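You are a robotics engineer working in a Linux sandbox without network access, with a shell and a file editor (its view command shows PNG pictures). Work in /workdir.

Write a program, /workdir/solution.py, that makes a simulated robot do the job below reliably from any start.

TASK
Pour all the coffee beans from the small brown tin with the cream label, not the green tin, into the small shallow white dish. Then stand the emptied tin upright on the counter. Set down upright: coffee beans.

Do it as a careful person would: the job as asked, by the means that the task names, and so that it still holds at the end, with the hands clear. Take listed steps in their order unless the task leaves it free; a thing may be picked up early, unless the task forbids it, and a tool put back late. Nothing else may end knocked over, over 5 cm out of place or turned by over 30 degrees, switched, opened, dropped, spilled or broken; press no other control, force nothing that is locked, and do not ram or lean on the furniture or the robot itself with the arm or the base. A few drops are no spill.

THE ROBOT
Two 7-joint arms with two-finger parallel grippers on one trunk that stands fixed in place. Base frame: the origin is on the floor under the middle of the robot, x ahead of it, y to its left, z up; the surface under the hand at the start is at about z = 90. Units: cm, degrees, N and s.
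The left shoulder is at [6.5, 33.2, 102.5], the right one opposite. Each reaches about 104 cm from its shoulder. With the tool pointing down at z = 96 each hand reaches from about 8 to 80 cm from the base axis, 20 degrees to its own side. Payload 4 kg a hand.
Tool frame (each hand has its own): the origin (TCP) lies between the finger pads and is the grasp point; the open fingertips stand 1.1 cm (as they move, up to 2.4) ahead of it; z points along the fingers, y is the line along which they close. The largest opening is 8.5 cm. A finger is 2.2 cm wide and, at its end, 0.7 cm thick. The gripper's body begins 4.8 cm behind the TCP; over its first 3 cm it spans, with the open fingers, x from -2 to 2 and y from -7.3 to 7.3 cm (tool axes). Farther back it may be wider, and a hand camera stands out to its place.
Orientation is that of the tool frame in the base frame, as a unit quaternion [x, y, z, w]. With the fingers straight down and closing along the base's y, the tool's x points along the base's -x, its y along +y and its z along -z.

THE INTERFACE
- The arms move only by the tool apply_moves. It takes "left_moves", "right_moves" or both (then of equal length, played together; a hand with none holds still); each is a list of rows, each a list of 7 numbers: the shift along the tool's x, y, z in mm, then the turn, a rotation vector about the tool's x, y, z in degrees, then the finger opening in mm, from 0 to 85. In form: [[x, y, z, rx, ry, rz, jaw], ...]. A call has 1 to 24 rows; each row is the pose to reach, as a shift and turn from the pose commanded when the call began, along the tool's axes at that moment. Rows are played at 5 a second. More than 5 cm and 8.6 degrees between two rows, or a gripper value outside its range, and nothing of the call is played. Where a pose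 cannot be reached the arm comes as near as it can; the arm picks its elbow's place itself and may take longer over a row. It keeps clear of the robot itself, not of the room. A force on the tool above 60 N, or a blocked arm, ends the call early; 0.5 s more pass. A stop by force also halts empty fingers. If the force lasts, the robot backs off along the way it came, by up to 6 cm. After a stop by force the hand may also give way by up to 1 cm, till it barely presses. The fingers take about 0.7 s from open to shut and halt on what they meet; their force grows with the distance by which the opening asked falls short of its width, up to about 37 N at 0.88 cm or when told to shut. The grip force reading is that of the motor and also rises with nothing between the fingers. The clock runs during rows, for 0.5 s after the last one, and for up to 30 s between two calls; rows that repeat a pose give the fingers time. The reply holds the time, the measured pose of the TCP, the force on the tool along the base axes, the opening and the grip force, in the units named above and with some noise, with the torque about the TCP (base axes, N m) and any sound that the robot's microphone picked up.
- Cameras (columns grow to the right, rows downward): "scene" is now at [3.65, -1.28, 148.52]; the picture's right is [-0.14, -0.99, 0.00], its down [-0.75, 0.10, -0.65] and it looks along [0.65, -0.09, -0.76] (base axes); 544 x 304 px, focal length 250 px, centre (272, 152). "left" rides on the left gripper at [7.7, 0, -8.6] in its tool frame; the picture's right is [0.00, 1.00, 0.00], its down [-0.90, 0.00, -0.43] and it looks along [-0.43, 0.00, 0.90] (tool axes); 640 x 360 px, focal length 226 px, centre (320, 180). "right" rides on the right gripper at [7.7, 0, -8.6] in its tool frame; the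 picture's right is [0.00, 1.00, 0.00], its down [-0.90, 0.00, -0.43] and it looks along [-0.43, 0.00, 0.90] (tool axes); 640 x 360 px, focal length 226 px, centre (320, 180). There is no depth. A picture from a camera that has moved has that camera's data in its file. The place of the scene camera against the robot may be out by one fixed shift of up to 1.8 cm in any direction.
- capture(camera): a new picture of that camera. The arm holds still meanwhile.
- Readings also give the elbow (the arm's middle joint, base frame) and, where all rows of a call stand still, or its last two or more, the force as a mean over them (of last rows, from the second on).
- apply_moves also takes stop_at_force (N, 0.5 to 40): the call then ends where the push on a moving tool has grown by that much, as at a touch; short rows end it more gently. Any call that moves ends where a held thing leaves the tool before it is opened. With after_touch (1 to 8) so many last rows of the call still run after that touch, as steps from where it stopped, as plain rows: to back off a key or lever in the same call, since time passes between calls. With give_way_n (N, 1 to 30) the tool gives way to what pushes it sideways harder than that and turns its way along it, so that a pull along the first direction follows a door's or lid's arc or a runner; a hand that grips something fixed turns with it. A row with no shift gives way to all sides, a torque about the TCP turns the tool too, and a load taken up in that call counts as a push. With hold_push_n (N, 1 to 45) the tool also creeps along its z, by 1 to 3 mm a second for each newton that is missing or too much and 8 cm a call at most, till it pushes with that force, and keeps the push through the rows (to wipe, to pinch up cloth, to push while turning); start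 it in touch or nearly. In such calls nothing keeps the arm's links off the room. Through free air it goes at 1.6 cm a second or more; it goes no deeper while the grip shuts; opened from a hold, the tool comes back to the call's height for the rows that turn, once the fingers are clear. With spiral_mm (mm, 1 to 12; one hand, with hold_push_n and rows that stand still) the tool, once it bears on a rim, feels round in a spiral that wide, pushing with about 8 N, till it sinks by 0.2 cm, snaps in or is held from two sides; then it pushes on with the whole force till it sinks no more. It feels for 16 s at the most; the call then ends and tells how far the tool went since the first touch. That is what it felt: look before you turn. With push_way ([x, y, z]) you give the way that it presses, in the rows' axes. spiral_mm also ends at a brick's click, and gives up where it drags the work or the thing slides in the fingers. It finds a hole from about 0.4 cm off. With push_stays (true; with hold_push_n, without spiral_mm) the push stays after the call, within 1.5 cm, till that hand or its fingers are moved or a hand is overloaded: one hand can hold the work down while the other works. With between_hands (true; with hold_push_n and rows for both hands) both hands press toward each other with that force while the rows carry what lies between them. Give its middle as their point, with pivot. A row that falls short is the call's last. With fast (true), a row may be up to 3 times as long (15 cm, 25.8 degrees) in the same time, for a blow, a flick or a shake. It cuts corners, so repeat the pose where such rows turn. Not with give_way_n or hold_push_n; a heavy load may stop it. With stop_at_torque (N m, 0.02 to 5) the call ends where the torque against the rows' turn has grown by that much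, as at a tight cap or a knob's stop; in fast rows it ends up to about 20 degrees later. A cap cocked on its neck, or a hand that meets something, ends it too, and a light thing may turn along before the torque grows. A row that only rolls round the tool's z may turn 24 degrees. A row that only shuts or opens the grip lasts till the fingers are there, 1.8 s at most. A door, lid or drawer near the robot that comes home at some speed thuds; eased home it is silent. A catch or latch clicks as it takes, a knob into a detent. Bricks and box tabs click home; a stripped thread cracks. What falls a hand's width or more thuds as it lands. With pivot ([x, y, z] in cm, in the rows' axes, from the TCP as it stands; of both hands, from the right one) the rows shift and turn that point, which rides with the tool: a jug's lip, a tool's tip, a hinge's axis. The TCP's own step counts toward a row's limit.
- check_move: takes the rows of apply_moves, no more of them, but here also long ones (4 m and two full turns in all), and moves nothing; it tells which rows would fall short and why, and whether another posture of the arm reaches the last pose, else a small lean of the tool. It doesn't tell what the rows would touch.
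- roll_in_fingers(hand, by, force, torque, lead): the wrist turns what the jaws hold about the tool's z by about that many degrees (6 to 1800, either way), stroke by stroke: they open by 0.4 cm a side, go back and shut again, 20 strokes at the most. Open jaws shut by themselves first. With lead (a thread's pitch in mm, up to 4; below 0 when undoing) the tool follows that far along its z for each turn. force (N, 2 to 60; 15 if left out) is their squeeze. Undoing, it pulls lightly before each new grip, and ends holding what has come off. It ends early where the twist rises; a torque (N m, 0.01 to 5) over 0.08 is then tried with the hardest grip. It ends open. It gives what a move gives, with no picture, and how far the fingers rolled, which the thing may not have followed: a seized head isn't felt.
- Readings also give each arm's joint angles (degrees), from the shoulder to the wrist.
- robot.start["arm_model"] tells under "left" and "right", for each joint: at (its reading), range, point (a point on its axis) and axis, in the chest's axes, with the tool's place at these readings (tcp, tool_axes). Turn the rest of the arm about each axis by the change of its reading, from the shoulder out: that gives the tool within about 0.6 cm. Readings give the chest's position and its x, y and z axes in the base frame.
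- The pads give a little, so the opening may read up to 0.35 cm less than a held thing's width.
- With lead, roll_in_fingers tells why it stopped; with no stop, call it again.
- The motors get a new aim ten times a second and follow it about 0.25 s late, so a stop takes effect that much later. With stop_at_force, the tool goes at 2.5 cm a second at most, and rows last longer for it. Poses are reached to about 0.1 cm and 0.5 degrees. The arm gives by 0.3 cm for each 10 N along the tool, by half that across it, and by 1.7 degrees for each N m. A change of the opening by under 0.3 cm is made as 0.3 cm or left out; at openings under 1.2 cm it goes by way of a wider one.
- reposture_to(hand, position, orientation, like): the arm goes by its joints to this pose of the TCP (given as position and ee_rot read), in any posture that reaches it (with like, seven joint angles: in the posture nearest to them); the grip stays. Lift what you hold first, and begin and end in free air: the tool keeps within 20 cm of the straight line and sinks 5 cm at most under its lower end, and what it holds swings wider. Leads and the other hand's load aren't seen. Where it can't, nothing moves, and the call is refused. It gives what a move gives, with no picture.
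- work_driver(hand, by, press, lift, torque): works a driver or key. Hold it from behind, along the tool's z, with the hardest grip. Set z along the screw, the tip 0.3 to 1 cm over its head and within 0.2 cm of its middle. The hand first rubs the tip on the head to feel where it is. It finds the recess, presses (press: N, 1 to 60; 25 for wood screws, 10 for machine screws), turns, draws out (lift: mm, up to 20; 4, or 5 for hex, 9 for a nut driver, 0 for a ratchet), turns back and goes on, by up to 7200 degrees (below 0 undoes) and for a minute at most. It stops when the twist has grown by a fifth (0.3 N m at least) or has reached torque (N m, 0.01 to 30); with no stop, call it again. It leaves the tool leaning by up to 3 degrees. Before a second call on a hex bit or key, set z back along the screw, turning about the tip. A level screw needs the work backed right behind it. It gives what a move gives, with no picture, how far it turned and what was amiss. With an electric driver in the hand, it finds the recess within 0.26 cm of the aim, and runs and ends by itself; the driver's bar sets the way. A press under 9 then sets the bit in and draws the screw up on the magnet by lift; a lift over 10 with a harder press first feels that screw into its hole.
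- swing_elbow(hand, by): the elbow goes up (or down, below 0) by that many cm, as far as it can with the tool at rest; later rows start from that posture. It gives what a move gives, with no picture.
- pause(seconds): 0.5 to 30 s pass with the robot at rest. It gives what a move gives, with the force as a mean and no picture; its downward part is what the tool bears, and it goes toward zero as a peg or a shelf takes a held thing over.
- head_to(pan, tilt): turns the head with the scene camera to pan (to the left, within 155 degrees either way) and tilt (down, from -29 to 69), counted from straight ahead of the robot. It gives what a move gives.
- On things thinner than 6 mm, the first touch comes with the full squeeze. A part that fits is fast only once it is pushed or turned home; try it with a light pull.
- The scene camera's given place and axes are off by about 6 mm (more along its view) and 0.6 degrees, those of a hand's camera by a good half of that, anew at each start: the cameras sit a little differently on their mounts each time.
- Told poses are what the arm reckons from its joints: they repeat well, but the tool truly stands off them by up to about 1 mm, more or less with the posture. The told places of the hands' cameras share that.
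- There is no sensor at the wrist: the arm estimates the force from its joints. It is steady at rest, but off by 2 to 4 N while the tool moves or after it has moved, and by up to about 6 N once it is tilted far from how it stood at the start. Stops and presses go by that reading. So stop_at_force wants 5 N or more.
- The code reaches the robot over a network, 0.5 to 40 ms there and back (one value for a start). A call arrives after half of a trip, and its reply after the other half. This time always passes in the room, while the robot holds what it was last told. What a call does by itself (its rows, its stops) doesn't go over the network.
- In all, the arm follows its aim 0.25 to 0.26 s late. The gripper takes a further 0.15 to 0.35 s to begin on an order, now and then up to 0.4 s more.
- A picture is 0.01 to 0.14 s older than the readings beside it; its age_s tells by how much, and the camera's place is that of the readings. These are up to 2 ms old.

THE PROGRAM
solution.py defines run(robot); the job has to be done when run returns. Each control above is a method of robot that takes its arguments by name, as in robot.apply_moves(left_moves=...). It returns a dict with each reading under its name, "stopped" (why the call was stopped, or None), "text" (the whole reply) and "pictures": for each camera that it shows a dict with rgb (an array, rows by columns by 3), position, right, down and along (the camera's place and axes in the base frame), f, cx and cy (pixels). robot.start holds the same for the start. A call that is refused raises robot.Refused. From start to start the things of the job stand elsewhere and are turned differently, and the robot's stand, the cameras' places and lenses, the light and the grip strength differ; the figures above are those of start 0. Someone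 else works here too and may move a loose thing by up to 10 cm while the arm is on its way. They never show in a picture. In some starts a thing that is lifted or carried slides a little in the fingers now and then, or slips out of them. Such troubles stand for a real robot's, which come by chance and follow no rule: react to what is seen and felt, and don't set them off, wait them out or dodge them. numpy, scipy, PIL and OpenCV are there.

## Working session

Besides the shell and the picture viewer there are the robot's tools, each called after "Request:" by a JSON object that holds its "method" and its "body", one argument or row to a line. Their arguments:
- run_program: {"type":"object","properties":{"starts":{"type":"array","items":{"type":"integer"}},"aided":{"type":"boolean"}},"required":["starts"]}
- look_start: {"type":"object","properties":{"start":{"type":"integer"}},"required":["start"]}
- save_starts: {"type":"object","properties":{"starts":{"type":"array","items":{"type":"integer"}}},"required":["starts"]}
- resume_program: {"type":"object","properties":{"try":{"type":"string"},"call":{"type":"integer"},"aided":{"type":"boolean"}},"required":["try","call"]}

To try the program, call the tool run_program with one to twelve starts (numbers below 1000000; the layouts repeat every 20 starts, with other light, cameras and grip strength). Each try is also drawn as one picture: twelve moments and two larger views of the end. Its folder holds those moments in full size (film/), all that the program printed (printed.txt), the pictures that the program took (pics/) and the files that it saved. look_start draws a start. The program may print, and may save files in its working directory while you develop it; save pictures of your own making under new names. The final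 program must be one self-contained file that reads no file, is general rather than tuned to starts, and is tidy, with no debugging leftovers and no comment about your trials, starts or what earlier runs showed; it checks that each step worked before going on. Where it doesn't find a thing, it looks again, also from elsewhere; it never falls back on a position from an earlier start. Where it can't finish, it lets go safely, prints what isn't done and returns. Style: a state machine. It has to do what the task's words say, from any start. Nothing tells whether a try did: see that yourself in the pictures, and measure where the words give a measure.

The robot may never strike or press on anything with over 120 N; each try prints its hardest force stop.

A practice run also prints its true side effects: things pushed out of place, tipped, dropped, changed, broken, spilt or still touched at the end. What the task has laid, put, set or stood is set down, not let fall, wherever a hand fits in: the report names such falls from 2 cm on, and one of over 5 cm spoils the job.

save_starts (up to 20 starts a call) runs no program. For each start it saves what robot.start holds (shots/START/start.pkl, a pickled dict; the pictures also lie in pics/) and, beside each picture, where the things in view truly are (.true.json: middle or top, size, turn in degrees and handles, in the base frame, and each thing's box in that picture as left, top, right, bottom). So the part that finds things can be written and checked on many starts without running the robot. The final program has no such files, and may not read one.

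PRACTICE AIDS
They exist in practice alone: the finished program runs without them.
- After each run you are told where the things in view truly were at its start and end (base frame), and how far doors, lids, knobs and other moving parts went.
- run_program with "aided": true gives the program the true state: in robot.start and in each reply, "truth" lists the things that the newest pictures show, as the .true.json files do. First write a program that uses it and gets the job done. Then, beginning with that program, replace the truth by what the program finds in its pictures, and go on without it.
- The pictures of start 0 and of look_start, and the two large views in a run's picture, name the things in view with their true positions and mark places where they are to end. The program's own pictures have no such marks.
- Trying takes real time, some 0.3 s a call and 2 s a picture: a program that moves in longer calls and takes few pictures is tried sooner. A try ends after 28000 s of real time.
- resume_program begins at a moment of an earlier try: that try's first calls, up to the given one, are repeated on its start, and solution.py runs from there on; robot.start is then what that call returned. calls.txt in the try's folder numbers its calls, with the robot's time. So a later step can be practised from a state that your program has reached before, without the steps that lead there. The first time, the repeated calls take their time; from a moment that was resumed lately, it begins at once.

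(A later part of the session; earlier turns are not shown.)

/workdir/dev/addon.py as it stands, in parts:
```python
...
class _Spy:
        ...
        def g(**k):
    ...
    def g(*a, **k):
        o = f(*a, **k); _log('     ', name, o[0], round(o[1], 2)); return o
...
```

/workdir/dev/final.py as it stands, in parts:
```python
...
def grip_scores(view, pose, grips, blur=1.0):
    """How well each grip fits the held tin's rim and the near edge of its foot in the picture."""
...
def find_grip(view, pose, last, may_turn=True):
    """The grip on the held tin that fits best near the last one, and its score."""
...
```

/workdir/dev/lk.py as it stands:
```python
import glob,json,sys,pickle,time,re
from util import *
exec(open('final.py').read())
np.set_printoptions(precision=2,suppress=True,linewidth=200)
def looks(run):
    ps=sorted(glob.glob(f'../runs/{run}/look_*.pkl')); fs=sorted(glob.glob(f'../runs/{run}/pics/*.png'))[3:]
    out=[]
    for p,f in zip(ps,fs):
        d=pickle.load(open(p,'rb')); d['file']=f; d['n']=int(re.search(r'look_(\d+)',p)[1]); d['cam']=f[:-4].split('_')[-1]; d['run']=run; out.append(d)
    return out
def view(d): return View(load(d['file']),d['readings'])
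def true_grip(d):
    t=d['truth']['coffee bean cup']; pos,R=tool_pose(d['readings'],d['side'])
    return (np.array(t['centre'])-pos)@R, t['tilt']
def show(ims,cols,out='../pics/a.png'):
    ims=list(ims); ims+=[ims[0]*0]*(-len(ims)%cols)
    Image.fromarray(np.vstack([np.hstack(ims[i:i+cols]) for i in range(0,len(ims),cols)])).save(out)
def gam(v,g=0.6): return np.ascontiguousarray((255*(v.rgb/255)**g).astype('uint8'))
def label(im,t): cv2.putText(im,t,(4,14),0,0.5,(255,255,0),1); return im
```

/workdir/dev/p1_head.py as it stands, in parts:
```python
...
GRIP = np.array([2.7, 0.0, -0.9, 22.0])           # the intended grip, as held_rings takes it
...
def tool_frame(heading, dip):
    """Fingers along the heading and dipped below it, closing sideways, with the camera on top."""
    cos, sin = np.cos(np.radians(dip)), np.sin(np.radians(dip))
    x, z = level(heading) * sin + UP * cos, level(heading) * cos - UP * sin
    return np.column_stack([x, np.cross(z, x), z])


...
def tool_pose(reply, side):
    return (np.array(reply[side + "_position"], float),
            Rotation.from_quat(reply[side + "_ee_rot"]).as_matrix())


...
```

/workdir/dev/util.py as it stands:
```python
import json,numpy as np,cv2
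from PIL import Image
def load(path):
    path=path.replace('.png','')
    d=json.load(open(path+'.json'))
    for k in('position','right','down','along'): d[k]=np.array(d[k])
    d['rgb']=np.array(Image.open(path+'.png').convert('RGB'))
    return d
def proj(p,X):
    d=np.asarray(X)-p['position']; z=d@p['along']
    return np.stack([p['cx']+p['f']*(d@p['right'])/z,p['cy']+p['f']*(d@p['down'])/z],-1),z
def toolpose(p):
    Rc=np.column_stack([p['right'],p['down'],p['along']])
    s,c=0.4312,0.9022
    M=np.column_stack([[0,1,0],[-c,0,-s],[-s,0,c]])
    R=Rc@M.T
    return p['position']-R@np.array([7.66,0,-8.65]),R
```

Request:
{"method": "run_program", "body": {
  "starts": [1,2,3,4,5,6],
  "aided": true
}}

```text
start 1: the program ran to its end; ended at 94 s after 51 calls; force stops 0; side effects: none; picture: runs/009_start1/film.png
truly, at the start (base frame, cm): coffee bean cup middle [50.8, 18.5, 93.5], turned 144.0 degrees; butter dish middle [47.3, -5.5, 91.2], turned 68.0 degrees; main counter top [67.5, 50.0, 90.0], turned 180.0 degrees; teaspoon middle [62.0, -17.0, 90.4], turned -176.0 degrees; ground coffee tin middle [65.0, -4.0, 94.0], turned -90.0 degrees; orange half middle [64.5, 21.5, 91.7], turned 180.0 degrees; coffee filter basket middle [77.8, -23.0, 112.7], turned -90.0 degrees
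truly, at the end (base frame, cm): coffee bean cup middle [56.7, 7.3, 93.5], turned 138.0 degrees; butter dish middle [47.3, -5.5, 91.2], turned 68.0 degrees; main counter top [67.5, 50.0, 90.0], turned 180.0 degrees; orange half middle [64.5, 21.5, 91.7], turned 180.0 degrees; ground coffee tin middle [65.0, -4.0, 94.0], turned -90.0 degrees; orange half middle [72.6, 23.8, 91.7], turned 180.0 degrees; orange half middle [80.5, 20.5, 91.7], turned 180.0 degrees; coffee mill crank middle [84.0, -1.5, 111.1], turned to 0.0 degrees (shut 0.0, open 360.0); grounds cup middle [83.5, 5.0, 94.6], turned -90.0 degrees; coffee mill middle [85.0, 5.0, 105.2], turned -90.0 degrees; teaspoon middle [62.0, -17.0, 90.4], turned -176.0 degrees; juice glass middle [80.0, 39.0, 95.4], turned 180.0 degrees; citrus press middle [80.5, 39.0, 100.2], turned -90.0 degrees; coffee mug middle [63.1, -51.2, 94.8], turned -140.0 degrees; tea drawer middle [60.3, -8.9, 74.5], slid to 0.0 (shut 0.0, open 42.1); coffee filter basket middle [77.8, -23.0, 112.7], turned -90.0 degrees
truly, parts that move: coffee maker shower arm turns from 0 (shut) to 80 (open) degrees: 0 at the start, 0 to 0 on the way, 0 at the end; coffee maker switch turns from -8 (shut) to 8 (open) degrees: -8 at the start, -8 to -8 on the way, -8 at the end; coffee mill crank turns from 0 (shut) to 360 (open) degrees: 0 at the start, 0 to 0 on the way, 0 at the end; junk drawer slides from 0 (shut) to 421 (open) mm: 0 at the start, 0 to 0 on the way, 0 at the end; tea drawer slides from 0 (shut) to 421 (open) mm: 0 at the start, 0 to 0 on the way, 0 at the end
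The beans are in the dish and the tin stands on the counter.
surve inspe plan get_r reach grasp lift carry pour check set_d let_g verif

start 2: the program ran to its end; ended at 96 s after 52 calls; force stops 0; side effects: none; picture: runs/009_start2/film.png
truly, at the start (base frame, cm): coffee bean cup middle [65.6, 2.5, 93.5], turned -143.0 degrees; butter dish middle [46.7, 1.8, 91.2], turned -13.0 degrees; main counter top [72.5, 45.0, 90.0], turned 180.0 degrees; ground coffee tin middle [70.0, -9.0, 94.0], turned -90.0 degrees; orange half middle [69.5, 16.5, 91.7], turned 180.0 degrees; teaspoon middle [67.0, -22.0, 90.4], turned -176.0 degrees
truly, at the end (base frame, cm): coffee bean cup middle [61.4, -0.4, 93.5], turned 163.0 degrees; butter dish middle [46.7, 1.8, 91.2], turned -13.0 degrees; main counter top [72.5, 45.0, 90.0], turned 180.0 degrees; orange half middle [69.5, 16.5, 91.7], turned 180.0 degrees; ground coffee tin middle [70.0, -9.0, 94.0], turned -90.0 degrees; orange half middle [77.6, 18.8, 91.7], turned 180.0 degrees; orange half middle [85.5, 15.5, 91.7], turned 180.0 degrees; coffee mill crank middle [89.0, -6.5, 111.1], turned to 0.0 degrees (shut 0.0, open 360.0); grounds cup middle [88.5, 0.0, 94.6], turned -90.0 degrees; coffee mill middle [90.0, 0.0, 105.2], turned -90.0 degrees; teaspoon middle [67.0, -22.0, 90.4], turned -176.0 degrees; tea drawer middle [65.3, -13.9, 74.5], slid to 0.0 (shut 0.0, open 42.1); citrus press middle [85.5, 34.0, 100.2], turned -90.0 degrees; coffee filter basket middle [82.8, -28.0, 112.7], turned -90.0 degrees; coffee carafe middle [80.6, -28.0, 100.0], turned 180.0 degrees; coffee mug middle [68.1, -56.2, 94.8], turned -140.0 degrees
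truly, parts that move: coffee mill crank turns from 0 (shut) to 360 (open) degrees: 0 at the start, 0 to 0 on the way, 0 at the end; tea drawer slides from 0 (shut) to 421 (open) mm: 0 at the start, 0 to 0 on the way, 0 at the end
The beans are in the dish and the tin stands on the counter.
surve inspe plan get_r reach grasp lift carry pour check set_d let_g verif

start 3: the program ran to its end; ended at 100 s after 52 calls; force stops 0; side effects: none; picture: runs/009_start3/film.png
truly, at the start (base frame, cm): coffee bean cup middle [58.7, 19.3, 93.5], turned -102.0 degrees; butter dish middle [48.7, -7.2, 91.2], turned -50.0 degrees; main counter top [72.5, 45.0, 90.0], turned -180.0 degrees; orange half middle [69.5, 16.5, 91.7], turned -180.0 degrees; teaspoon middle [67.0, -22.0, 90.4], turned -176.0 degrees; ground coffee tin middle [70.0, -9.0, 94.0], turned -90.0 degrees
truly, at the end (base frame, cm): coffee bean cup middle [58.6, 1.4, 93.5], turned -122.0 degrees; butter dish middle [48.7, -7.2, 91.2], turned -50.0 degrees; main counter top [72.5, 45.0, 90.0], turned -180.0 degrees; orange half middle [69.5, 16.5, 91.7], turned -180.0 degrees; ground coffee tin middle [70.0, -9.0, 94.0], turned -90.0 degrees; orange half middle [85.5, 15.5, 91.7], turned -180.0 degrees; coffee mill crank middle [89.0, -6.5, 111.1], turned to 0.0 degrees (shut 0.0, open 360.0); grounds cup middle [88.5, 0.0, 94.6], turned -90.0 degrees; coffee mill middle [90.0, 0.0, 105.2], turned -90.0 degrees; teaspoon middle [67.0, -22.0, 90.4], turned -176.0 degrees; juice glass middle [85.0, 34.0, 95.4], turned 180.0 degrees; citrus press middle [85.5, 34.0, 100.2], turned -90.0 degrees; tea drawer middle [65.3, -13.9, 74.5], slid to 0.0 (shut 0.0, open 42.1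); coffee mug middle [68.1, -56.2, 94.8], turned -140.0 degrees; coffee filter basket middle [82.8, -28.0, 112.7], turned -90.0 degrees; coffee carafe middle [80.6, -28.0, 100.0], turned -180.0 degrees
truly, parts that move: junk drawer slides from 0 (shut) to 421 (open) mm: 0 at the start, 0 to 0 on the way, 0 at the end; citrus press lever turns from 0 (shut) to 100 (open) degrees: 100 at the start, 100 to 100 on the way, 100 at the end; waffle iron lid turns from 0 (shut) to 100 (open) degrees: -0 at the start, -0 to -0 on the way, -0 at the end; tea drawer slides from 0 (shut) to 421 (open) mm: 0 at the start, 0 to 0 on the way, 0 at the end; coffee mill crank turns from 0 (shut) to 360 (open) degrees: 0 at the start, 0 to 0 on the way, 0 at the end; coffee maker switch turns from -8 (shut) to 8 (open) degrees: -8 at the start, -8 to -8 on the way, -8 at the end
The beans are in the dish and the tin stands on the counter.
surve inspe plan get_r reach grasp lift carry pour check set_d let_g verif

start 4: the program ran to its end; ended at 101 s after 55 calls; force stops 0; side effects: none; picture: runs/009_start4/film.png
truly, at the start (base frame, cm): coffee bean cup middle [53.0, 24.6, 93.5], turned 109.0 degrees; butter dish middle [47.9, -18.0, 91.2], turned -99.0 degrees; main counter top [72.5, 50.0, 90.0], turned 180.0 degrees; ground coffee tin middle [70.0, -4.0, 94.0], turned -90.0 degrees; orange half middle [69.5, 21.5, 91.7], turned 180.0 degrees
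truly, at the end (base frame, cm): coffee bean cup middle [58.5, -6.9, 93.5], turned 133.0 degrees; butter dish middle [47.9, -18.0, 91.2], turned -99.0 degrees; ground coffee tin middle [70.0, -4.0, 94.0], turned -90.0 degrees; teaspoon middle [67.0, -17.0, 90.4], turned -176.0 degrees; coffee mill crank middle [89.0, -1.5, 111.1], turned to 0.0 degrees (shut 0.0, open 360.0); coffee filter basket middle [82.8, -23.0, 112.7], turned -90.0 degrees; tea drawer middle [65.3, -8.9, 74.5], slid to 0.0 (shut 0.0, open 42.1); coffee carafe middle [80.6, -23.0, 100.0], turned 180.0 degrees; grounds cup middle [88.5, 5.0, 94.6], turned -90.0 degrees; coffee mill middle [90.0, 5.0, 105.2], turned -90.0 degrees; orange half middle [85.5, 20.5, 91.7], turned 180.0 degrees; coffee maker shower arm middle [86.1, -25.9, 120.3], turned to 0.0 degrees (shut 0.0, open 80.0); coffee mug middle [68.1, -51.2, 94.8], turned -140.0 degrees; coffee maker middle [84.0, -30.0, 104.5], turned -90.0 degrees
truly, parts that move: waffle iron switch turns from -8 (shut) to 8 (open) degrees: -8 at the start, -8 to -8 on the way, -8 at the end; junk drawer slides from 0 (shut) to 421 (open) mm: 0 at the start, 0 to 0 on the way, 0 at the end; tea drawer slides from 0 (shut) to 421 (open) mm: 0 at the start, 0 to 0 on the way, 0 at the end; coffee mill crank turns from 0 (shut) to 360 (open) degrees: 0 at the start, 0 to 0 on the way, 0 at the end; coffee maker switch turns from -8 (shut) to 8 (open) degrees: -8 at the start, -8 to -8 on the way, -8 at the end; coffee maker shower arm turns from 0 (shut) to 80 (open) degrees: 0 at the start, 0 to 0 on the way, 0 at the end
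The beans are in the dish and the tin stands on the counter.
surve inspe plan get_r reach grasp lift carry pour check set_d let_g verif

start 5: the program ran to its end; ended at 102 s after 55 calls; force stops 0; side effects: none; picture: runs/009_start5/film.png
truly, at the start (base frame, cm): coffee bean cup middle [55.1, 14.1, 93.5], turned 63.0 degrees; butter dish middle [46.8, -24.0, 91.2], turned 3.0 degrees; main counter top [72.5, 45.0, 90.0], turned 180.0 degrees; orange half middle [69.5, 16.5, 91.7], turned 180.0 degrees; ground coffee tin middle [70.0, -9.0, 94.0], turned -90.0 degrees
truly, at the end (base frame, cm): coffee bean cup middle [57.9, -15.2, 93.5], turned 89.0 degrees; butter dish middle [46.8, -24.0, 91.2], turned 3.0 degrees; main counter top [72.5, 45.0, 90.0], turned 180.0 degrees; ground coffee tin middle [70.0, -9.0, 94.0], turned -90.0 degrees; teaspoon middle [67.0, -22.0, 90.4], turned -176.0 degrees; orange half middle [69.5, 16.5, 91.7], turned 180.0 degrees; coffee filter basket middle [82.8, -28.0, 112.7], turned -90.0 degrees; coffee carafe middle [80.6, -28.0, 100.0], turned 180.0 degrees; coffee mill crank middle [89.0, -6.5, 111.1], turned to 0.0 degrees (shut 0.0, open 360.0); tea drawer middle [65.3, -13.9, 74.5], slid to 0.0 (shut 0.0, open 42.1); grounds cup middle [88.5, 0.0, 94.6], turned -90.0 degrees; coffee mill middle [90.0, 0.0, 105.2], turned -90.0 degrees; coffee maker shower arm middle [86.1, -30.9, 120.3], turned to 0.0 degrees (shut 0.0, open 80.0); coffee maker middle [84.0, -35.0, 104.5], turned -90.0 degrees; coffee maker switch middle [74.2, -44.0, 92.0], turned to -8.0 degrees (shut -8.0, open 8.0); coffee mug middle [68.1, -56.2, 94.8], turned -140.0 degrees
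truly, parts that move: citrus press lever turns from 0 (shut) to 100 (open) degrees: 100 at the start, 100 to 100 on the way, 100 at the end; coffee mill crank turns from 0 (shut) to 360 (open) degrees: 0 at the start, 0 to 0 on the way, 0 at the end; junk drawer slides from 0 (shut) to 421 (open) mm: 0 at the start, 0 to 0 on the way, 0 at the end; tea drawer slides from 0 (shut) to 421 (open) mm: 0 at the start, 0 to 0 on the way, 0 at the end; coffee maker switch turns from -8 (shut) to 8 (open) degrees: -8 at the start, -8 to -8 on the way, -8 at the end; coffee maker shower arm turns from 0 (shut) to 80 (open) degrees: 0 at the start, 0 to 0 on the way, 0 at the end
The beans are in the dish and the tin stands on the counter.
surve inspe plan get_r reach grasp lift carry pour check set_d let_g verif

start 6: the program ran to its end; ended at 111 s after 54 calls; force stops 0; side effects: none; picture: runs/009_start6/film.png
truly, at the start (base frame, cm): coffee bean cup middle [40.6, 8.8, 93.5], turned 11.0 degrees; butter dish middle [49.8, -22.6, 91.2], turned -72.0 degrees; main counter top [67.5, 45.0, 90.0], turned 180.0 degrees; orange half middle [64.5, 16.5, 91.7], turned 180.0 degrees; ground coffee tin middle [65.0, -9.0, 94.0], turned -90.0 degrees
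truly, at the end (base frame, cm): coffee bean cup middle [50.7, -8.0, 93.5], turned -132.0 degrees; butter dish middle [49.8, -22.6, 91.2], turned -72.0 degrees; main counter top [67.5, 45.0, 90.0], turned 180.0 degrees; ground coffee tin middle [65.0, -9.0, 94.0], turned -90.0 degrees; orange half middle [64.5, 16.5, 91.7], turned 180.0 degrees; teaspoon middle [62.0, -22.0, 90.4], turned -176.0 degrees; orange half middle [72.6, 18.8, 91.7], turned 180.0 degrees; coffee mill crank middle [84.0, -6.5, 111.1], turned to 0.0 degrees (shut 0.0, open 360.0); grounds cup middle [83.5, 0.0, 94.6], turned -90.0 degrees; coffee mill middle [85.0, 0.0, 105.2], turned -90.0 degrees; coffee filter basket middle [77.8, -28.0, 112.7], turned -90.0 degrees; coffee carafe middle [75.6, -28.0, 100.0], turned 180.0 degrees; orange half middle [80.5, 15.5, 91.7], turned 180.0 degrees; waffle iron switch middle [67.0, 61.5, 92.8], turned to -8.0 degrees (shut -8.0, open 8.0)
truly, parts that move: coffee maker shower arm turns from 0 (shut) to 80 (open) degrees: 0 at the start, 0 to 0 on the way, 0 at the end; waffle iron switch turns from -8 (shut) to 8 (open) degrees: -8 at the start, -8 to -8 on the way, -8 at the end; tea drawer slides from 0 (shut) to 421 (open) mm: 0 at the start, 0 to 0 on the way, 0 at the end; coffee mill crank turns from 0 (shut) to 360 (open) degrees: 0 at the start, 0 to 0 on the way, 0 at the end; coffee maker switch turns from -8 (shut) to 8 (open) degrees: -8 at the start, -8 to -8 on the way, -8 at the end
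The beans are in the dish and the tin stands on the counter.
surve inspe plan get_r reach grasp lift carry pour check set_d let_g verif
```

```bash
cd /workdir/dev; cat > v1.py <<'EOF'
from lk import *
ims=[]
for run in sys.argv[1:]:
    L=looks(run)
    a=[d for d in L if d['state']=='pour' and d['tilt']==60][-1]; b=[d for d in L if d['state']=='pour' and d['tilt']==130][-1]
    c=[d for d in L if d['state']=='check_empty' and d['tilt']==60][-1]
    for d in(a,b,c,L[-1]): ims.append(label(cv2.resize(gam(view(d)),(512,288),interpolation=cv2.INTER_AREA),f"{run} {d['n']} {d['state']} {d['tilt']}"))
show(ims,4)
EOF
python3 v1.py 009_start{1,2,3,4,5,6}; cat > summ.sh <<'EOF'
for r in "$@"; do echo "## $r"; grep -E "plan |costs|bias|REFUSED|check:|swi |stopped" ../runs/$r/log.txt | cut -c1-170; done
EOF
bash summ.sh 009_start{1,2,3,4,5,6} | grep -v "force on the tool changed"
```

```text
## 009_start1
   costs 2.5l 2.5l 2.5l 2.6l 2.7l 2.7l
   plan left [ 51.25  18.14 -70.  ] [ 54.02   9.39 -70.  ] [ 56.78   0.63 -70.  ] [ -70. -145.]
   grip [ 2.62  0.   -1.03 22.  ] bias [ 0.47  0.24 -0.8   0.  ]
   plan left [ 50.53  17.7  -69.95] [ 53.66   9.17 -69.98] [ 56.78   0.63 -70.  ] [ -70. -145.]
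## 009_start2
   costs 3.0l 3.0l 3.1l 3.1l 3.1l 3.1l
   plan left [ 66.03   2.71 -20.  ] [ 62.43   2.83 -59.45] [  58.84    2.94 -100.  ] [-100. -175.]
   grip [ 2.86 -0.   -0.54 22.  ] bias [-0.48 -0.4   0.32  0.  ]
   plan left [ 66.35   2.63 -20.06] [ 62.6    2.79 -59.51] [  58.84    2.94 -100.  ] [-100. -175.]
  #28 swi l 58.3 [53.37, 2.16, 98.94] F [0 0 0] w 6.67 q [ -6  34 -16 116  85 -50  33] e 138 
## 009_start3
   costs 1.5l 1.5l 1.6l 2.0l 2.1l 2.1l
   plan left [ 58.66  19.24 -70.  ] [ 53.56   9.31 -80.  ] [ 58.46  -0.62 -90.  ] [ -90. -150.]
   grip [ 2.59 -0.   -1.03 22.  ] bias [-0.33  0.22  0.8   0.  ]
   plan left [ 58.68  18.93 -70.38] [ 58.57   9.15 -80.14] [ 58.46  -0.62 -90.  ] [ -90. -150.]
  #44 swi l 90.4 [58.59, -1.94, 97.12] F [-1  1 -3] w 6.69 q [ -1  48 -14  87 -69  61 127] e 131 
## 009_start4
   costs 2.3l 2.3l 2.4l 2.8l 2.9l 2.9l
   plan left [ 53.09  24.35 -80.  ] [ 55.84  -1.71 -80.  ] [ 58.6  -12.76 -80.  ] [ -80. -155.]
   grip [ 2.77  0.   -0.79 22.  ] bias [-0.1   0.11  0.29  0.  ]
   plan left [ 52.87  24.11 -80.12] [ 55.74  -1.83 -80.04] [ 58.6  -12.76 -80.  ] [ -80. -155.]
## 009_start5
   costs 2.5l 2.5l 2.6l 2.6l 2.8l 2.8r
   plan left [ 54.88  14.46 -90.  ] [ 56.2  -17.82 -90.  ] [ 57.52 -20.1  -90.  ] [ -90. -165.]
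   grip [ 2.69 -0.   -0.76 22.  ] bias [ 0.27 -0.2  -0.1   0.  ]
   plan left [ 55.19  14.2  -89.9 ] [ 56.35 -17.95 -89.99] [ 57.52 -20.1  -90.  ] [ -90. -165.]
## 009_start6
   costs 5.3r 5.4r 5.4r 5.5r 5.6r 5.6r
   plan right [40.95  8.95 90.  ] [54.3  -0.87 20.29] [ 47.65 -10.69 -30.  ] [-30. -80.]
   grip [ 2.58 -0.   -0.94 22.  ] bias [ 0.11 -0.3  -0.28  0.  ]
   plan right [40.29  9.08 89.98] [53.97 -0.8  19.45] [ 47.65 -10.69 -30.  ] [-30. -80.]
```

View /workdir/pics/a.png

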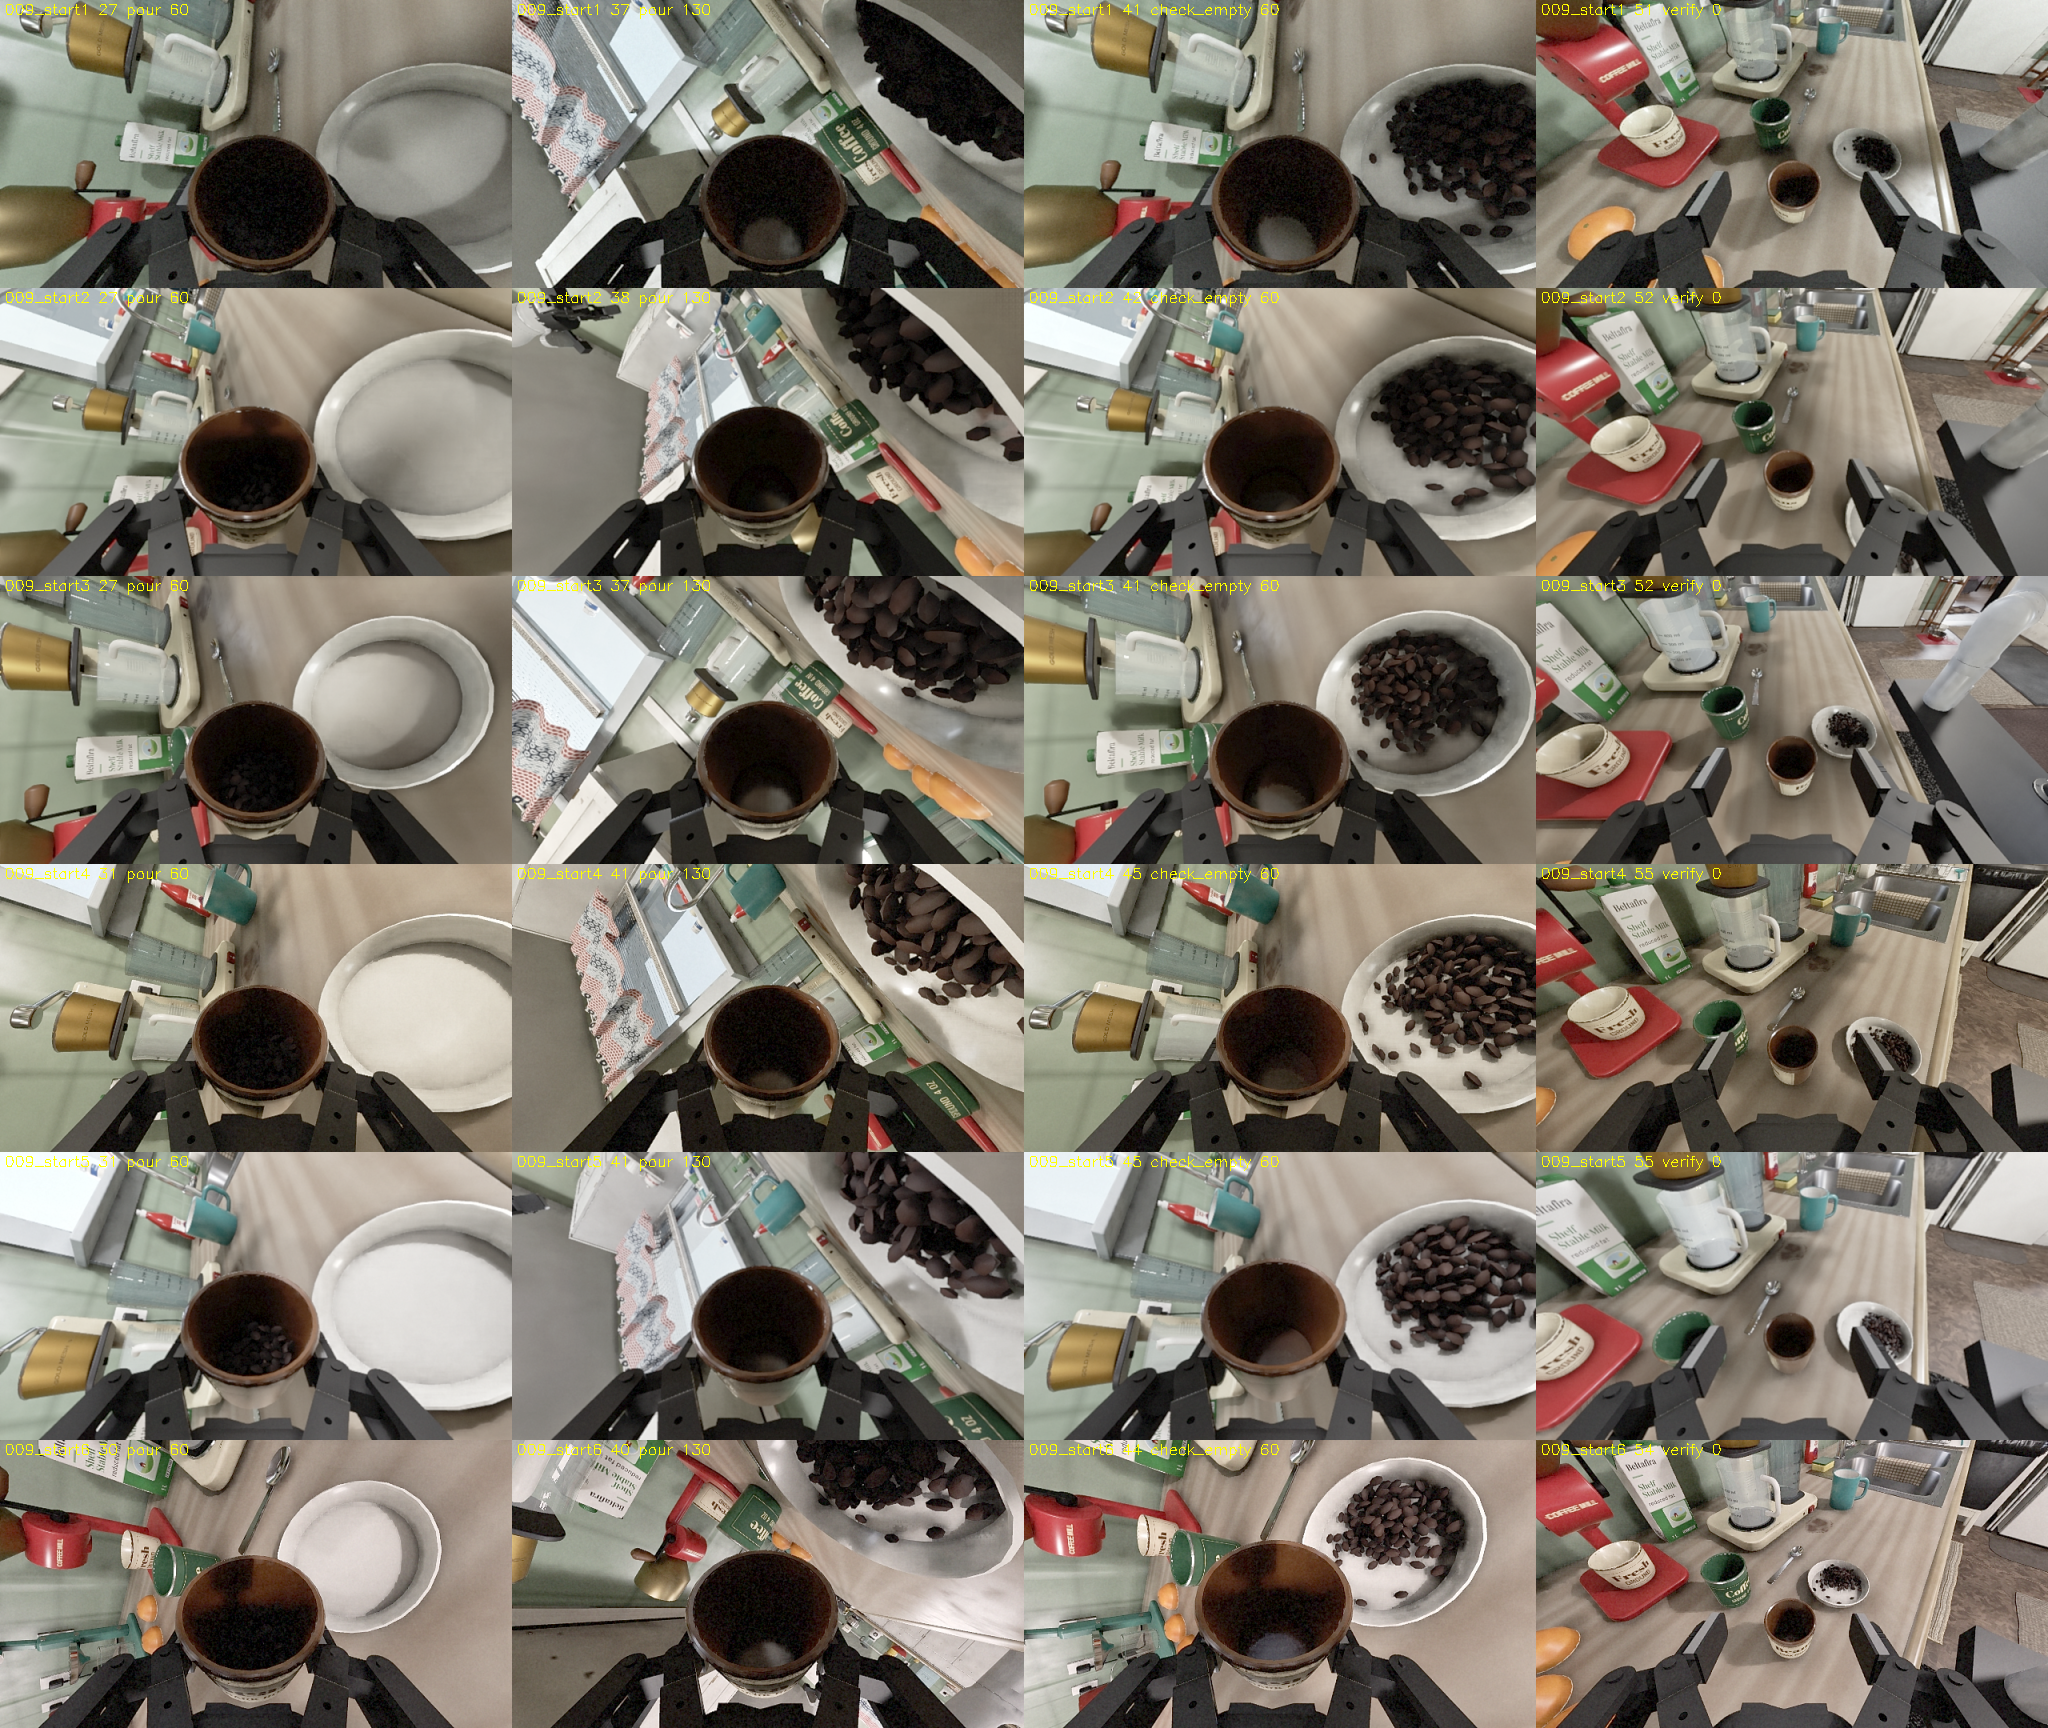

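```bash
cd /workdir/dev; cat > t9.py <<'EOF'
from lk import *
def held(run): return [d for d in looks(run) if d['state'] in('grasp','lift','carry','pour','check_empty','set_down','right') and d['cam']==d['side']]
if __name__=='__main__':
  for run in sys.argv[1:]:
    G=[];T=[];S=[];N=[]
    for d in held(run):
        v=view(d); pose=tool_pose(d['readings'],d['side'])
        if d['state']=='grasp': last,sc=find_grip(v,pose,GRIP,False); g=last
        else: g,sc=find_grip(v,pose,last)
        old=grip_scores(v,pose,last[None])[0]
        if sc>max(old+0.27,0.45): last=g; N.append((d['n'],g.round(1).tolist()))
        G.append(g); T.append(true_grip(d)[0]); S.append((sc,old))
    G,T,S=map(np.array,(G,T,S)); T=T+3.3*tool_frame(0,22)[2]
    print(run,'true',np.median(T,0),'range',np.ptp(T,axis=0),'ref',G[0],'med',np.median(G,0),'sd',G.std(0),'sc',S[:,0].min().round(2),S[:,1].min().round(2),'gain',(S[:,0]-S[:,1]).max().round(2),N)
EOF
python3 t9.py 009_start{1,2,3,4,5,6}
```

```text
009_start1 true [ 1.5  -0.03 -1.2 ] range [0.99 0.13 0.36] ref [ 3.08  0.24 -1.86 22.  ] med [ 2.1   0.25 -1.48 24.25] sd [0.39 0.07 0.2  1.66] sc 0.61 0.17 gain 0.51 [(18, [2.1, 0.3, -1.5, 24.2])]
009_start2 true [ 2.74  0.01 -0.98] range [0.21 0.14 0.11] ref [ 2.33 -0.39  0.46 22.  ] med [ 2.59 -0.4  -0.33 21.25] sd [0.14 0.09 0.38 1.45] sc 0.5 0.46 gain 0.27 []
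009_start3 true [ 2.54  0.01 -1.3 ] range [0.13 0.11 0.1 ] ref [ 2.25  0.22 -0.12 22.  ] med [ 2.49 -0.   -0.85 23.75] sd [0.19 0.14 0.41 0.93] sc 0.61 0.42 gain 0.34 [(29, [2.5, -0.0, -0.8, 24.1])]
009_start4 true [ 2.61 -0.04 -1.14] range [0.24 0.23 0.15] ref [ 2.68  0.11 -0.51 22.  ] med [ 2.61  0.12 -0.37 23.12] sd [0.16 0.08 0.19 1.85] sc 0.63 0.4 gain 0.27 [(49, [2.9, 0.2, -0.6, 22.8])]
009_start5 true [ 2.72  0.01 -0.68] range [1.39 0.15 0.23] ref [ 2.93 -0.2  -0.84 22.  ] med [ 2.83 -0.25 -0.72 22.  ] sd [0.46 0.08 0.1  1.3 ] sc 0.65 0.23 gain 0.45 [(41, [3.0, -0.4, -0.7, 21.6]), (45, [3.6, -0.3, -0.9, 23.9]), (47, [4.1, -0.2, -0.7, 21.2])]
009_start6 true [ 3.04 -0.05 -1.26] range [1.49 0.11 0.16] ref [ 2.69 -0.3  -1.22 22.  ] med [ 3.18 -0.27 -1.25 22.94] sd [0.45 0.08 0.19 2.6 ] sc 0.57 0.19 gain 0.53 [(26, [2.7, -0.0, -0.5, 16.8]), (30, [3.3, -0.3, -1.3, 21.2]), (44, [4.0, -0.3, -1.4, 24.2])]
```

Request:
{"method": "run_program", "body": {
  "starts": [7,8,9,10,11,12,13],
  "aided": true
}}

```text
start 7: the program ran to its end; ended at 104 s after 56 calls; force stops 0; side effects: none; picture: runs/010_start7/film.png
truly, at the start (base frame, cm): coffee bean cup middle [58.8, 27.5, 93.5], turned 136.0 degrees; butter dish middle [51.3, -5.4, 91.2], turned 130.0 degrees; main counter top [72.5, 50.0, 90.0], turned 180.0 degrees; teaspoon middle [67.0, -17.0, 90.4], turned -176.0 degrees; ground coffee tin middle [70.0, -4.0, 94.0], turned -90.0 degrees
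truly, at the end (base frame, cm): coffee bean cup middle [60.2, 5.1, 93.5], turned 135.0 degrees; butter dish middle [51.3, -5.4, 91.2], turned 130.0 degrees; main counter top [72.5, 50.0, 90.0], turned 180.0 degrees; orange half middle [69.5, 21.5, 91.7], turned 180.0 degrees; ground coffee tin middle [70.0, -4.0, 94.0], turned -90.0 degrees; orange half middle [77.6, 23.8, 91.7], turned 180.0 degrees; orange half middle [85.5, 20.5, 91.7], turned 180.0 degrees; coffee mill crank middle [89.0, -1.5, 111.1], turned to 0.0 degrees (shut 0.0, open 360.0); grounds cup middle [88.5, 5.0, 94.6], turned -90.0 degrees; coffee mill middle [90.0, 5.0, 105.2], turned -90.0 degrees; teaspoon middle [67.0, -17.0, 90.4], turned -176.0 degrees; tea drawer middle [65.3, -8.9, 74.5], slid to 0.0 (shut 0.0, open 42.1); juice glass middle [85.0, 39.0, 95.4], turned 180.0 degrees; citrus press middle [85.5, 39.0, 100.2], turned -90.0 degrees; coffee filter basket middle [82.8, -23.0, 112.7], turned -90.0 degrees; coffee carafe middle [80.6, -23.0, 100.0], turned 180.0 degrees
truly, parts that move: waffle iron switch turns from -8 (shut) to 8 (open) degrees: -8 at the start, -8 to -8 on the way, -8 at the end; junk drawer slides from 0 (shut) to 421 (open) mm: 0 at the start, 0 to 0 on the way, 0 at the end; waffle iron lid turns from 0 (shut) to 100 (open) degrees: -0 at the start, -0 to -0 on the way, -0 at the end; citrus press lever turns from 0 (shut) to 100 (open) degrees: 100 at the start, 100 to 100 on the way, 100 at the end; tea drawer slides from 0 (shut) to 421 (open) mm: 0 at the start, 0 to 0 on the way, 0 at the end; coffee mill crank turns from 0 (shut) to 360 (open) degrees: 0 at the start, 0 to 0 on the way, 0 at the end; coffee maker switch turns from -8 (shut) to 8 (open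) degrees: -8 at the start, -8 to -8 on the way, -8 at the end
The beans are in the dish and the tin stands on the counter.
surve inspe plan get_r reach grasp lift carry pour check set_d let_g verif

start 8: the program ran to its end; ended at 108 s after 54 calls; force stops 0; side effects: none; picture: runs/010_start8/film.png
truly, at the start (base frame, cm): coffee bean cup middle [71.8, 1.0, 93.5], turned -18.0 degrees; butter dish middle [47.2, -18.0, 91.2], turned -84.0 degrees; main counter top [72.5, 45.0, 90.0], turned -180.0 degrees; waffle iron switch middle [72.0, 61.5, 92.8], turned to -8.0 degrees (shut -8.0, open 8.0); teaspoon middle [67.0, -22.0, 90.4], turned -176.0 degrees; waffle iron lid middle [83.7, 59.0, 98.9], turned to -0.0 degrees (shut 0.0, open 100.0); ground coffee tin middle [70.0, -9.0, 94.0], turned -90.0 degrees; coffee filter basket middle [82.8, -28.0, 112.7], turned -90.0 degrees; waffle iron middle [83.9, 59.0, 94.3], turned -90.0 degrees
truly, at the end (base frame, cm): coffee bean cup middle [59.6, -12.5, 93.5], turned -45.0 degrees; butter dish middle [47.2, -18.0, 91.2], turned -84.0 degrees; main counter top [72.5, 45.0, 90.0], turned -180.0 degrees; ground coffee tin middle [70.0, -9.0, 94.0], turned -90.0 degrees; teaspoon middle [67.0, -22.0, 90.4], turned -176.0 degrees; orange half middle [69.5, 16.5, 91.7], turned -180.0 degrees; coffee mill crank middle [89.0, -6.5, 111.1], turned to 0.0 degrees (shut 0.0, open 360.0); coffee filter basket middle [82.8, -28.0, 112.7], turned -90.0 degrees; coffee carafe middle [80.6, -28.0, 100.0], turned -180.0 degrees; tea drawer middle [65.3, -13.9, 74.5], slid to 0.0 (shut 0.0, open 42.1); grounds cup middle [88.5, 0.0, 94.6], turned -90.0 degrees; coffee mill middle [90.0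, 0.0, 105.2], turned -90.0 degrees; orange half middle [77.6, 18.8, 91.7], turned -180.0 degrees; orange half middle [85.5, 15.5, 91.7], turned -180.0 degrees; coffee maker middle [84.0, -35.0, 104.5], turned -90.0 degrees; coffee maker switch middle [74.3, -44.0, 92.0], turned to -8.0 degrees (shut -8.0, open 8.0)
truly, parts that move: waffle iron switch turns from -8 (shut) to 8 (open) degrees: -8 at the start, -8 to -8 on the way, -8 at the end; waffle iron lid turns from 0 (shut) to 100 (open) degrees: -0 at the start, -0 to -0 on the way, -0 at the end; coffee mill crank turns from 0 (shut) to 360 (open) degrees: 0 at the start, 0 to 0 on the way, 0 at the end; tea drawer slides from 0 (shut) to 421 (open) mm: 0 at the start, 0 to 0 on the way, 0 at the end; coffee maker switch turns from -8 (shut) to 8 (open) degrees: -8 at the start, -8 to -8 on the way, -8 at the end; coffee maker shower arm turns from 0 (shut) to 80 (open) degrees: 0 at the start, 0 to 0 on the way, 0 at the end
The beans are in the dish and the tin stands on the counter.
surve inspe plan get_r reach grasp lift carry pour check set_d let_g verif

start 9: the program ran to its end; ended at 100 s after 51 calls; force stops 0; side effects: none; picture: runs/010_start9/film.png
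truly, at the start (base frame, cm): coffee bean cup middle [65.2, -3.6, 93.5], turned -45.0 degrees; butter dish middle [44.9, 1.0, 91.2], turned 59.0 degrees; main counter top [72.5, 40.0, 90.0], turned 180.0 degrees; orange half middle [69.5, 11.5, 91.7], turned 180.0 degrees; ground coffee tin middle [70.0, -14.0, 94.0], turned -90.0 degrees; teaspoon middle [67.0, -27.0, 90.4], turned -176.0 degrees
truly, at the end (base frame, cm): coffee bean cup middle [55.9, 11.3, 93.5], turned -85.0 degrees; butter dish middle [44.9, 1.0, 91.2], turned 59.0 degrees; orange half middle [69.5, 11.5, 91.7], turned 180.0 degrees; orange half middle [77.6, 13.8, 91.7], turned 180.0 degrees; juice glass middle [85.0, 29.0, 95.4], turned 180.0 degrees; orange half middle [85.5, 10.5, 91.7], turned 180.0 degrees; citrus press middle [85.5, 29.0, 100.2], turned -90.0 degrees; ground coffee tin middle [70.0, -14.0, 94.0], turned -90.0 degrees; grounds cup middle [88.5, -5.0, 94.6], turned -90.0 degrees; coffee mug middle [68.0, -61.2, 94.8], turned -140.0 degrees; coffee mill middle [90.0, -5.0, 105.2], turned -90.0 degrees; citrus press lever middle [95.2, 29.0, 122.5], turned to 100.0 degrees (shut 0.0, open 100.0); junk drawer middle [64.8, 45.0, 74.3], slid to 0.0 (shut 0.0, open 42.1); waffle iron switch middle [72.0, 56.5, 92.8], turned to -8.0 degrees (shut -8.0, open 8.0)
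truly, parts that move: coffee mill crank turns from 0 (shut) to 360 (open) degrees: 0 at the start, 0 to 0 on the way, 0 at the end; tea drawer slides from 0 (shut) to 421 (open) mm: 0 at the start, 0 to 0 on the way, 0 at the end; junk drawer slides from 0 (shut) to 421 (open) mm: 0 at the start, 0 to 0 on the way, 0 at the end; waffle iron switch turns from -8 (shut) to 8 (open) degrees: -8 at the start, -8 to -8 on the way, -8 at the end; citrus press lever turns from 0 (shut) to 100 (open) degrees: 100 at the start, 100 to 100 on the way, 100 at the end
The beans are in the dish and the tin stands on the counter.
surve inspe plan get_r reach grasp lift carry pour check set_d let_g verif

start 10: the program ran to its end; ended at 105 s after 53 calls; force stops 0; side effects: none; picture: runs/010_start10/film.png
truly, at the start (base frame, cm): coffee bean cup middle [73.7, 1.4, 93.5], turned -42.0 degrees; butter dish middle [58.5, 5.8, 91.2], turned 133.0 degrees; main counter top [77.5, 45.0, 90.0], turned 180.0 degrees; orange half middle [74.5, 16.5, 91.7], turned 180.0 degrees
truly, at the end (base frame, cm): coffee bean cup middle [62.9, -8.1, 93.5], turned 16.0 degrees; butter dish middle [58.5, 5.8, 91.2], turned 133.0 degrees; main counter top [77.5, 45.0, 90.0], turned 180.0 degrees; ground coffee tin middle [75.0, -9.0, 94.0], turned -90.0 degrees; teaspoon middle [72.0, -22.0, 90.4], turned -176.0 degrees; coffee filter basket middle [87.8, -28.0, 112.7], turned -90.0 degrees; coffee carafe middle [85.6, -28.0, 100.0], turned 180.0 degrees; tea drawer middle [70.3, -13.9, 74.5], slid to 0.0 (shut 0.0, open 42.1); orange half middle [74.5, 16.5, 91.7], turned 180.0 degrees; coffee mill crank middle [94.0, -6.5, 111.1], turned to 0.0 degrees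 (shut 0.0, open 360.0); grounds cup middle [93.5, 0.0, 94.6], turned -90.0 degrees; coffee mill middle [95.0, 0.0, 105.2], turned -90.0 degrees; coffee maker shower arm middle [91.1, -30.9, 120.3], turned to 0.0 degrees (shut 0.0, open 80.0); coffee maker switch middle [79.2, -44.0, 92.0], turned to -8.0 degrees (shut -8.0, open 8.0); orange half middle [82.6, 18.8, 91.7], turned 180.0 degrees; coffee maker middle [89.0, -35.0, 104.5], turned -90.0 degrees
truly, parts that move: coffee mill crank turns from 0 (shut) to 360 (open) degrees: 0 at the start, 0 to 0 on the way, 0 at the end; tea drawer slides from 0 (shut) to 421 (open) mm: 0 at the start, 0 to 0 on the way, 0 at the end; coffee maker switch turns from -8 (shut) to 8 (open) degrees: -8 at the start, -8 to -8 on the way, -8 at the end; coffee maker shower arm turns from 0 (shut) to 80 (open) degrees: 0 at the start, 0 to 0 on the way, 0 at the end
The beans are in the dish and the tin stands on the counter.
surve inspe plan get_r reach grasp lift carry pour check set_d let_g verif

start 11: the program ran to its end; ended at 99 s after 51 calls; force stops 0; side effects: none; picture: runs/010_start11/film.png
truly, at the start (base frame, cm): coffee bean cup middle [67.6, 9.8, 93.5], turned 106.0 degrees; butter dish middle [51.1, 23.3, 91.2], turned 46.0 degrees; main counter top [72.5, 50.0, 90.0], turned 180.0 degrees; ground coffee tin middle [70.0, -4.0, 94.0], turned -90.0 degrees; teaspoon middle [67.0, -17.0, 90.4], turned -176.0 degrees; orange half middle [69.5, 21.5, 91.7], turned 180.0 degrees; coffee filter basket middle [82.8, -23.0, 112.7], turned -90.0 degrees
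truly, at the end (base frame, cm): coffee bean cup middle [59.7, 10.5, 93.5], turned 125.0 degrees; butter dish middle [51.1, 23.3, 91.2], turned 46.0 degrees; main counter top [72.5, 50.0, 90.0], turned 180.0 degrees; ground coffee tin middle [70.0, -4.0, 94.0], turned -90.0 degrees; orange half middle [69.5, 21.5, 91.7], turned 180.0 degrees; teaspoon middle [67.0, -17.0, 90.4], turned -176.0 degrees; orange half middle [77.6, 23.8, 91.7], turned 180.0 degrees; coffee mill crank middle [89.0, -1.5, 111.1], turned to 0.0 degrees (shut 0.0, open 360.0); grounds cup middle [88.5, 5.0, 94.6], turned -90.0 degrees; coffee mill middle [90.0, 5.0, 105.2], turned -90.0 degrees; tea drawer middle [65.3, -8.9, 74.5], slid to 0.0 (shut 0.0, open 42.1); orange half middle [85.5, 20.5, 91.7], turned 180.0 degrees; coffee filter basket middle [82.8, -23.0, 112.7], turned -90.0 degrees; coffee carafe middle [80.6, -23.0, 100.0], turned 180.0 degrees; coffee mug middle [68.1, -51.2, 94.8], turned -140.0 degrees
truly, parts that move: tea drawer slides from 0 (shut) to 421 (open) mm: 0 at the start, 0 to 0 on the way, 0 at the end; coffee mill crank turns from 0 (shut) to 360 (open) degrees: 0 at the start, 0 to 0 on the way, 0 at the end; junk drawer slides from 0 (shut) to 421 (open) mm: 0 at the start, 0 to 0 on the way, 0 at the end
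The beans are in the dish and the tin stands on the counter.
surve inspe plan get_r reach grasp lift carry pour check set_d let_g verif

start 12: the program ran to its end; ended at 97 s after 51 calls; force stops 0; side effects: none; picture: runs/010_start12/film.png
truly, at the start (base frame, cm): coffee bean cup middle [58.4, 23.1, 93.5], turned -70.0 degrees; butter dish middle [52.5, -1.4, 91.2], turned 115.0 degrees; main counter top [72.5, 50.0, 90.0], turned 180.0 degrees; teaspoon middle [67.0, -17.0, 90.4], turned -176.0 degrees; ground coffee tin middle [70.0, -4.0, 94.0], turned -90.0 degrees
truly, at the end (base frame, cm): coffee bean cup middle [58.6, 12.0, 93.5], turned -64.0 degrees; butter dish middle [52.5, -1.4, 91.2], turned 115.0 degrees; orange half middle [69.5, 21.5, 91.7], turned 180.0 degrees; orange half middle [77.6, 23.8, 91.7], turned 180.0 degrees; ground coffee tin middle [70.0, -4.0, 94.0], turned -90.0 degrees; orange half middle [85.5, 20.5, 91.7], turned 180.0 degrees; grounds cup middle [88.5, 5.0, 94.6], turned -90.0 degrees; juice glass middle [85.0, 39.0, 95.4], turned 180.0 degrees; coffee mill middle [90.0, 5.0, 105.2], turned -90.0 degrees; coffee mill crank middle [89.0, -1.5, 111.1], turned to 0.0 degrees (shut 0.0, open 360.0); citrus press middle [85.5, 39.0, 100.2], turned -90.0 degrees; teaspoon middle [67.0, -17.0, 90.4], turned -176.0 degrees; coffee mug middle [68.1, -51.2, 94.8], turned -140.0 degrees; tea drawer middle [65.3, -8.9, 74.5], slid to 0.0 (shut 0.0, open 42.1)
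truly, parts that move: junk drawer slides from 0 (shut) to 421 (open) mm: 0 at the start, 0 to 0 on the way, 0 at the end; citrus press lever turns from 0 (shut) to 100 (open) degrees: 100 at the start, 100 to 100 on the way, 100 at the end; tea drawer slides from 0 (shut) to 421 (open) mm: 0 at the start, 0 to 0 on the way, 0 at the end; coffee mill crank turns from 0 (shut) to 360 (open) degrees: 0 at the start, 0 to 0 on the way, 0 at the end
The beans are in the dish and the tin stands on the counter.
surve inspe plan get_r reach grasp lift carry pour check set_d let_g verif

start 13: the program ran to its end; ended at 121 s after 55 calls; force stops 0; side effects: none; picture: runs/010_start13/film.png
truly, at the start (base frame, cm): coffee bean cup middle [63.1, 11.9, 93.5], turned -102.0 degrees; butter dish middle [41.8, 18.8, 91.2], turned 118.0 degrees; main counter top [67.5, 50.0, 90.0], turned 180.0 degrees; ground coffee tin middle [65.0, -4.0, 94.0], turned -90.0 degrees; teaspoon middle [62.0, -17.0, 90.4], turned -176.0 degrees
truly, at the end (base frame, cm): coffee bean cup middle [52.6, 10.3, 93.5], turned -42.0 degrees; butter dish middle [41.8, 18.8, 91.2], turned 118.0 degrees; main counter top [67.5, 50.0, 90.0], turned 180.0 degrees; ground coffee tin middle [65.0, -4.0, 94.0], turned -90.0 degrees; orange half middle [64.5, 21.5, 91.7], turned 180.0 degrees; teaspoon middle [62.0, -17.0, 90.4], turned -176.0 degrees; coffee mill crank middle [84.0, -1.5, 111.1], turned to 0.0 degrees (shut 0.0, open 360.0); orange half middle [72.6, 23.8, 91.7], turned 180.0 degrees; grounds cup middle [83.5, 5.0, 94.6], turned -90.0 degrees; coffee mill middle [85.0, 5.0, 105.2], turned -90.0 degrees; tea drawer middle [60.3, -8.9, 74.5], slid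 to 0.0 (shut 0.0, open 42.1); coffee filter basket middle [77.8, -23.0, 112.7], turned -90.0 degrees; orange half middle [80.5, 20.5, 91.7], turned 180.0 degrees; coffee carafe middle [75.6, -23.0, 100.0], turned 180.0 degrees; lid middle [94.0, -10.0, 110.1], turned -90.0 degrees; waffle iron switch middle [67.0, 66.5, 92.8], turned to -8.0 degrees (shut -8.0, open 8.0)
truly, parts that move: coffee maker switch turns from -8 (shut) to 8 (open) degrees: -8 at the start, -8 to -8 on the way, -8 at the end; tea drawer slides from 0 (shut) to 421 (open) mm: 0 at the start, 0 to 0 on the way, 0 at the end; coffee mill crank turns from 0 (shut) to 360 (open) degrees: 0 at the start, 0 to 0 on the way, 0 at the end; waffle iron switch turns from -8 (shut) to 8 (open) degrees: -8 at the start, -8 to -8 on the way, -8 at the end
The beans are in the dish and the tin stands on the counter.
surve inspe plan get_r reach grasp lift carry pour check set_d let_g verif
```

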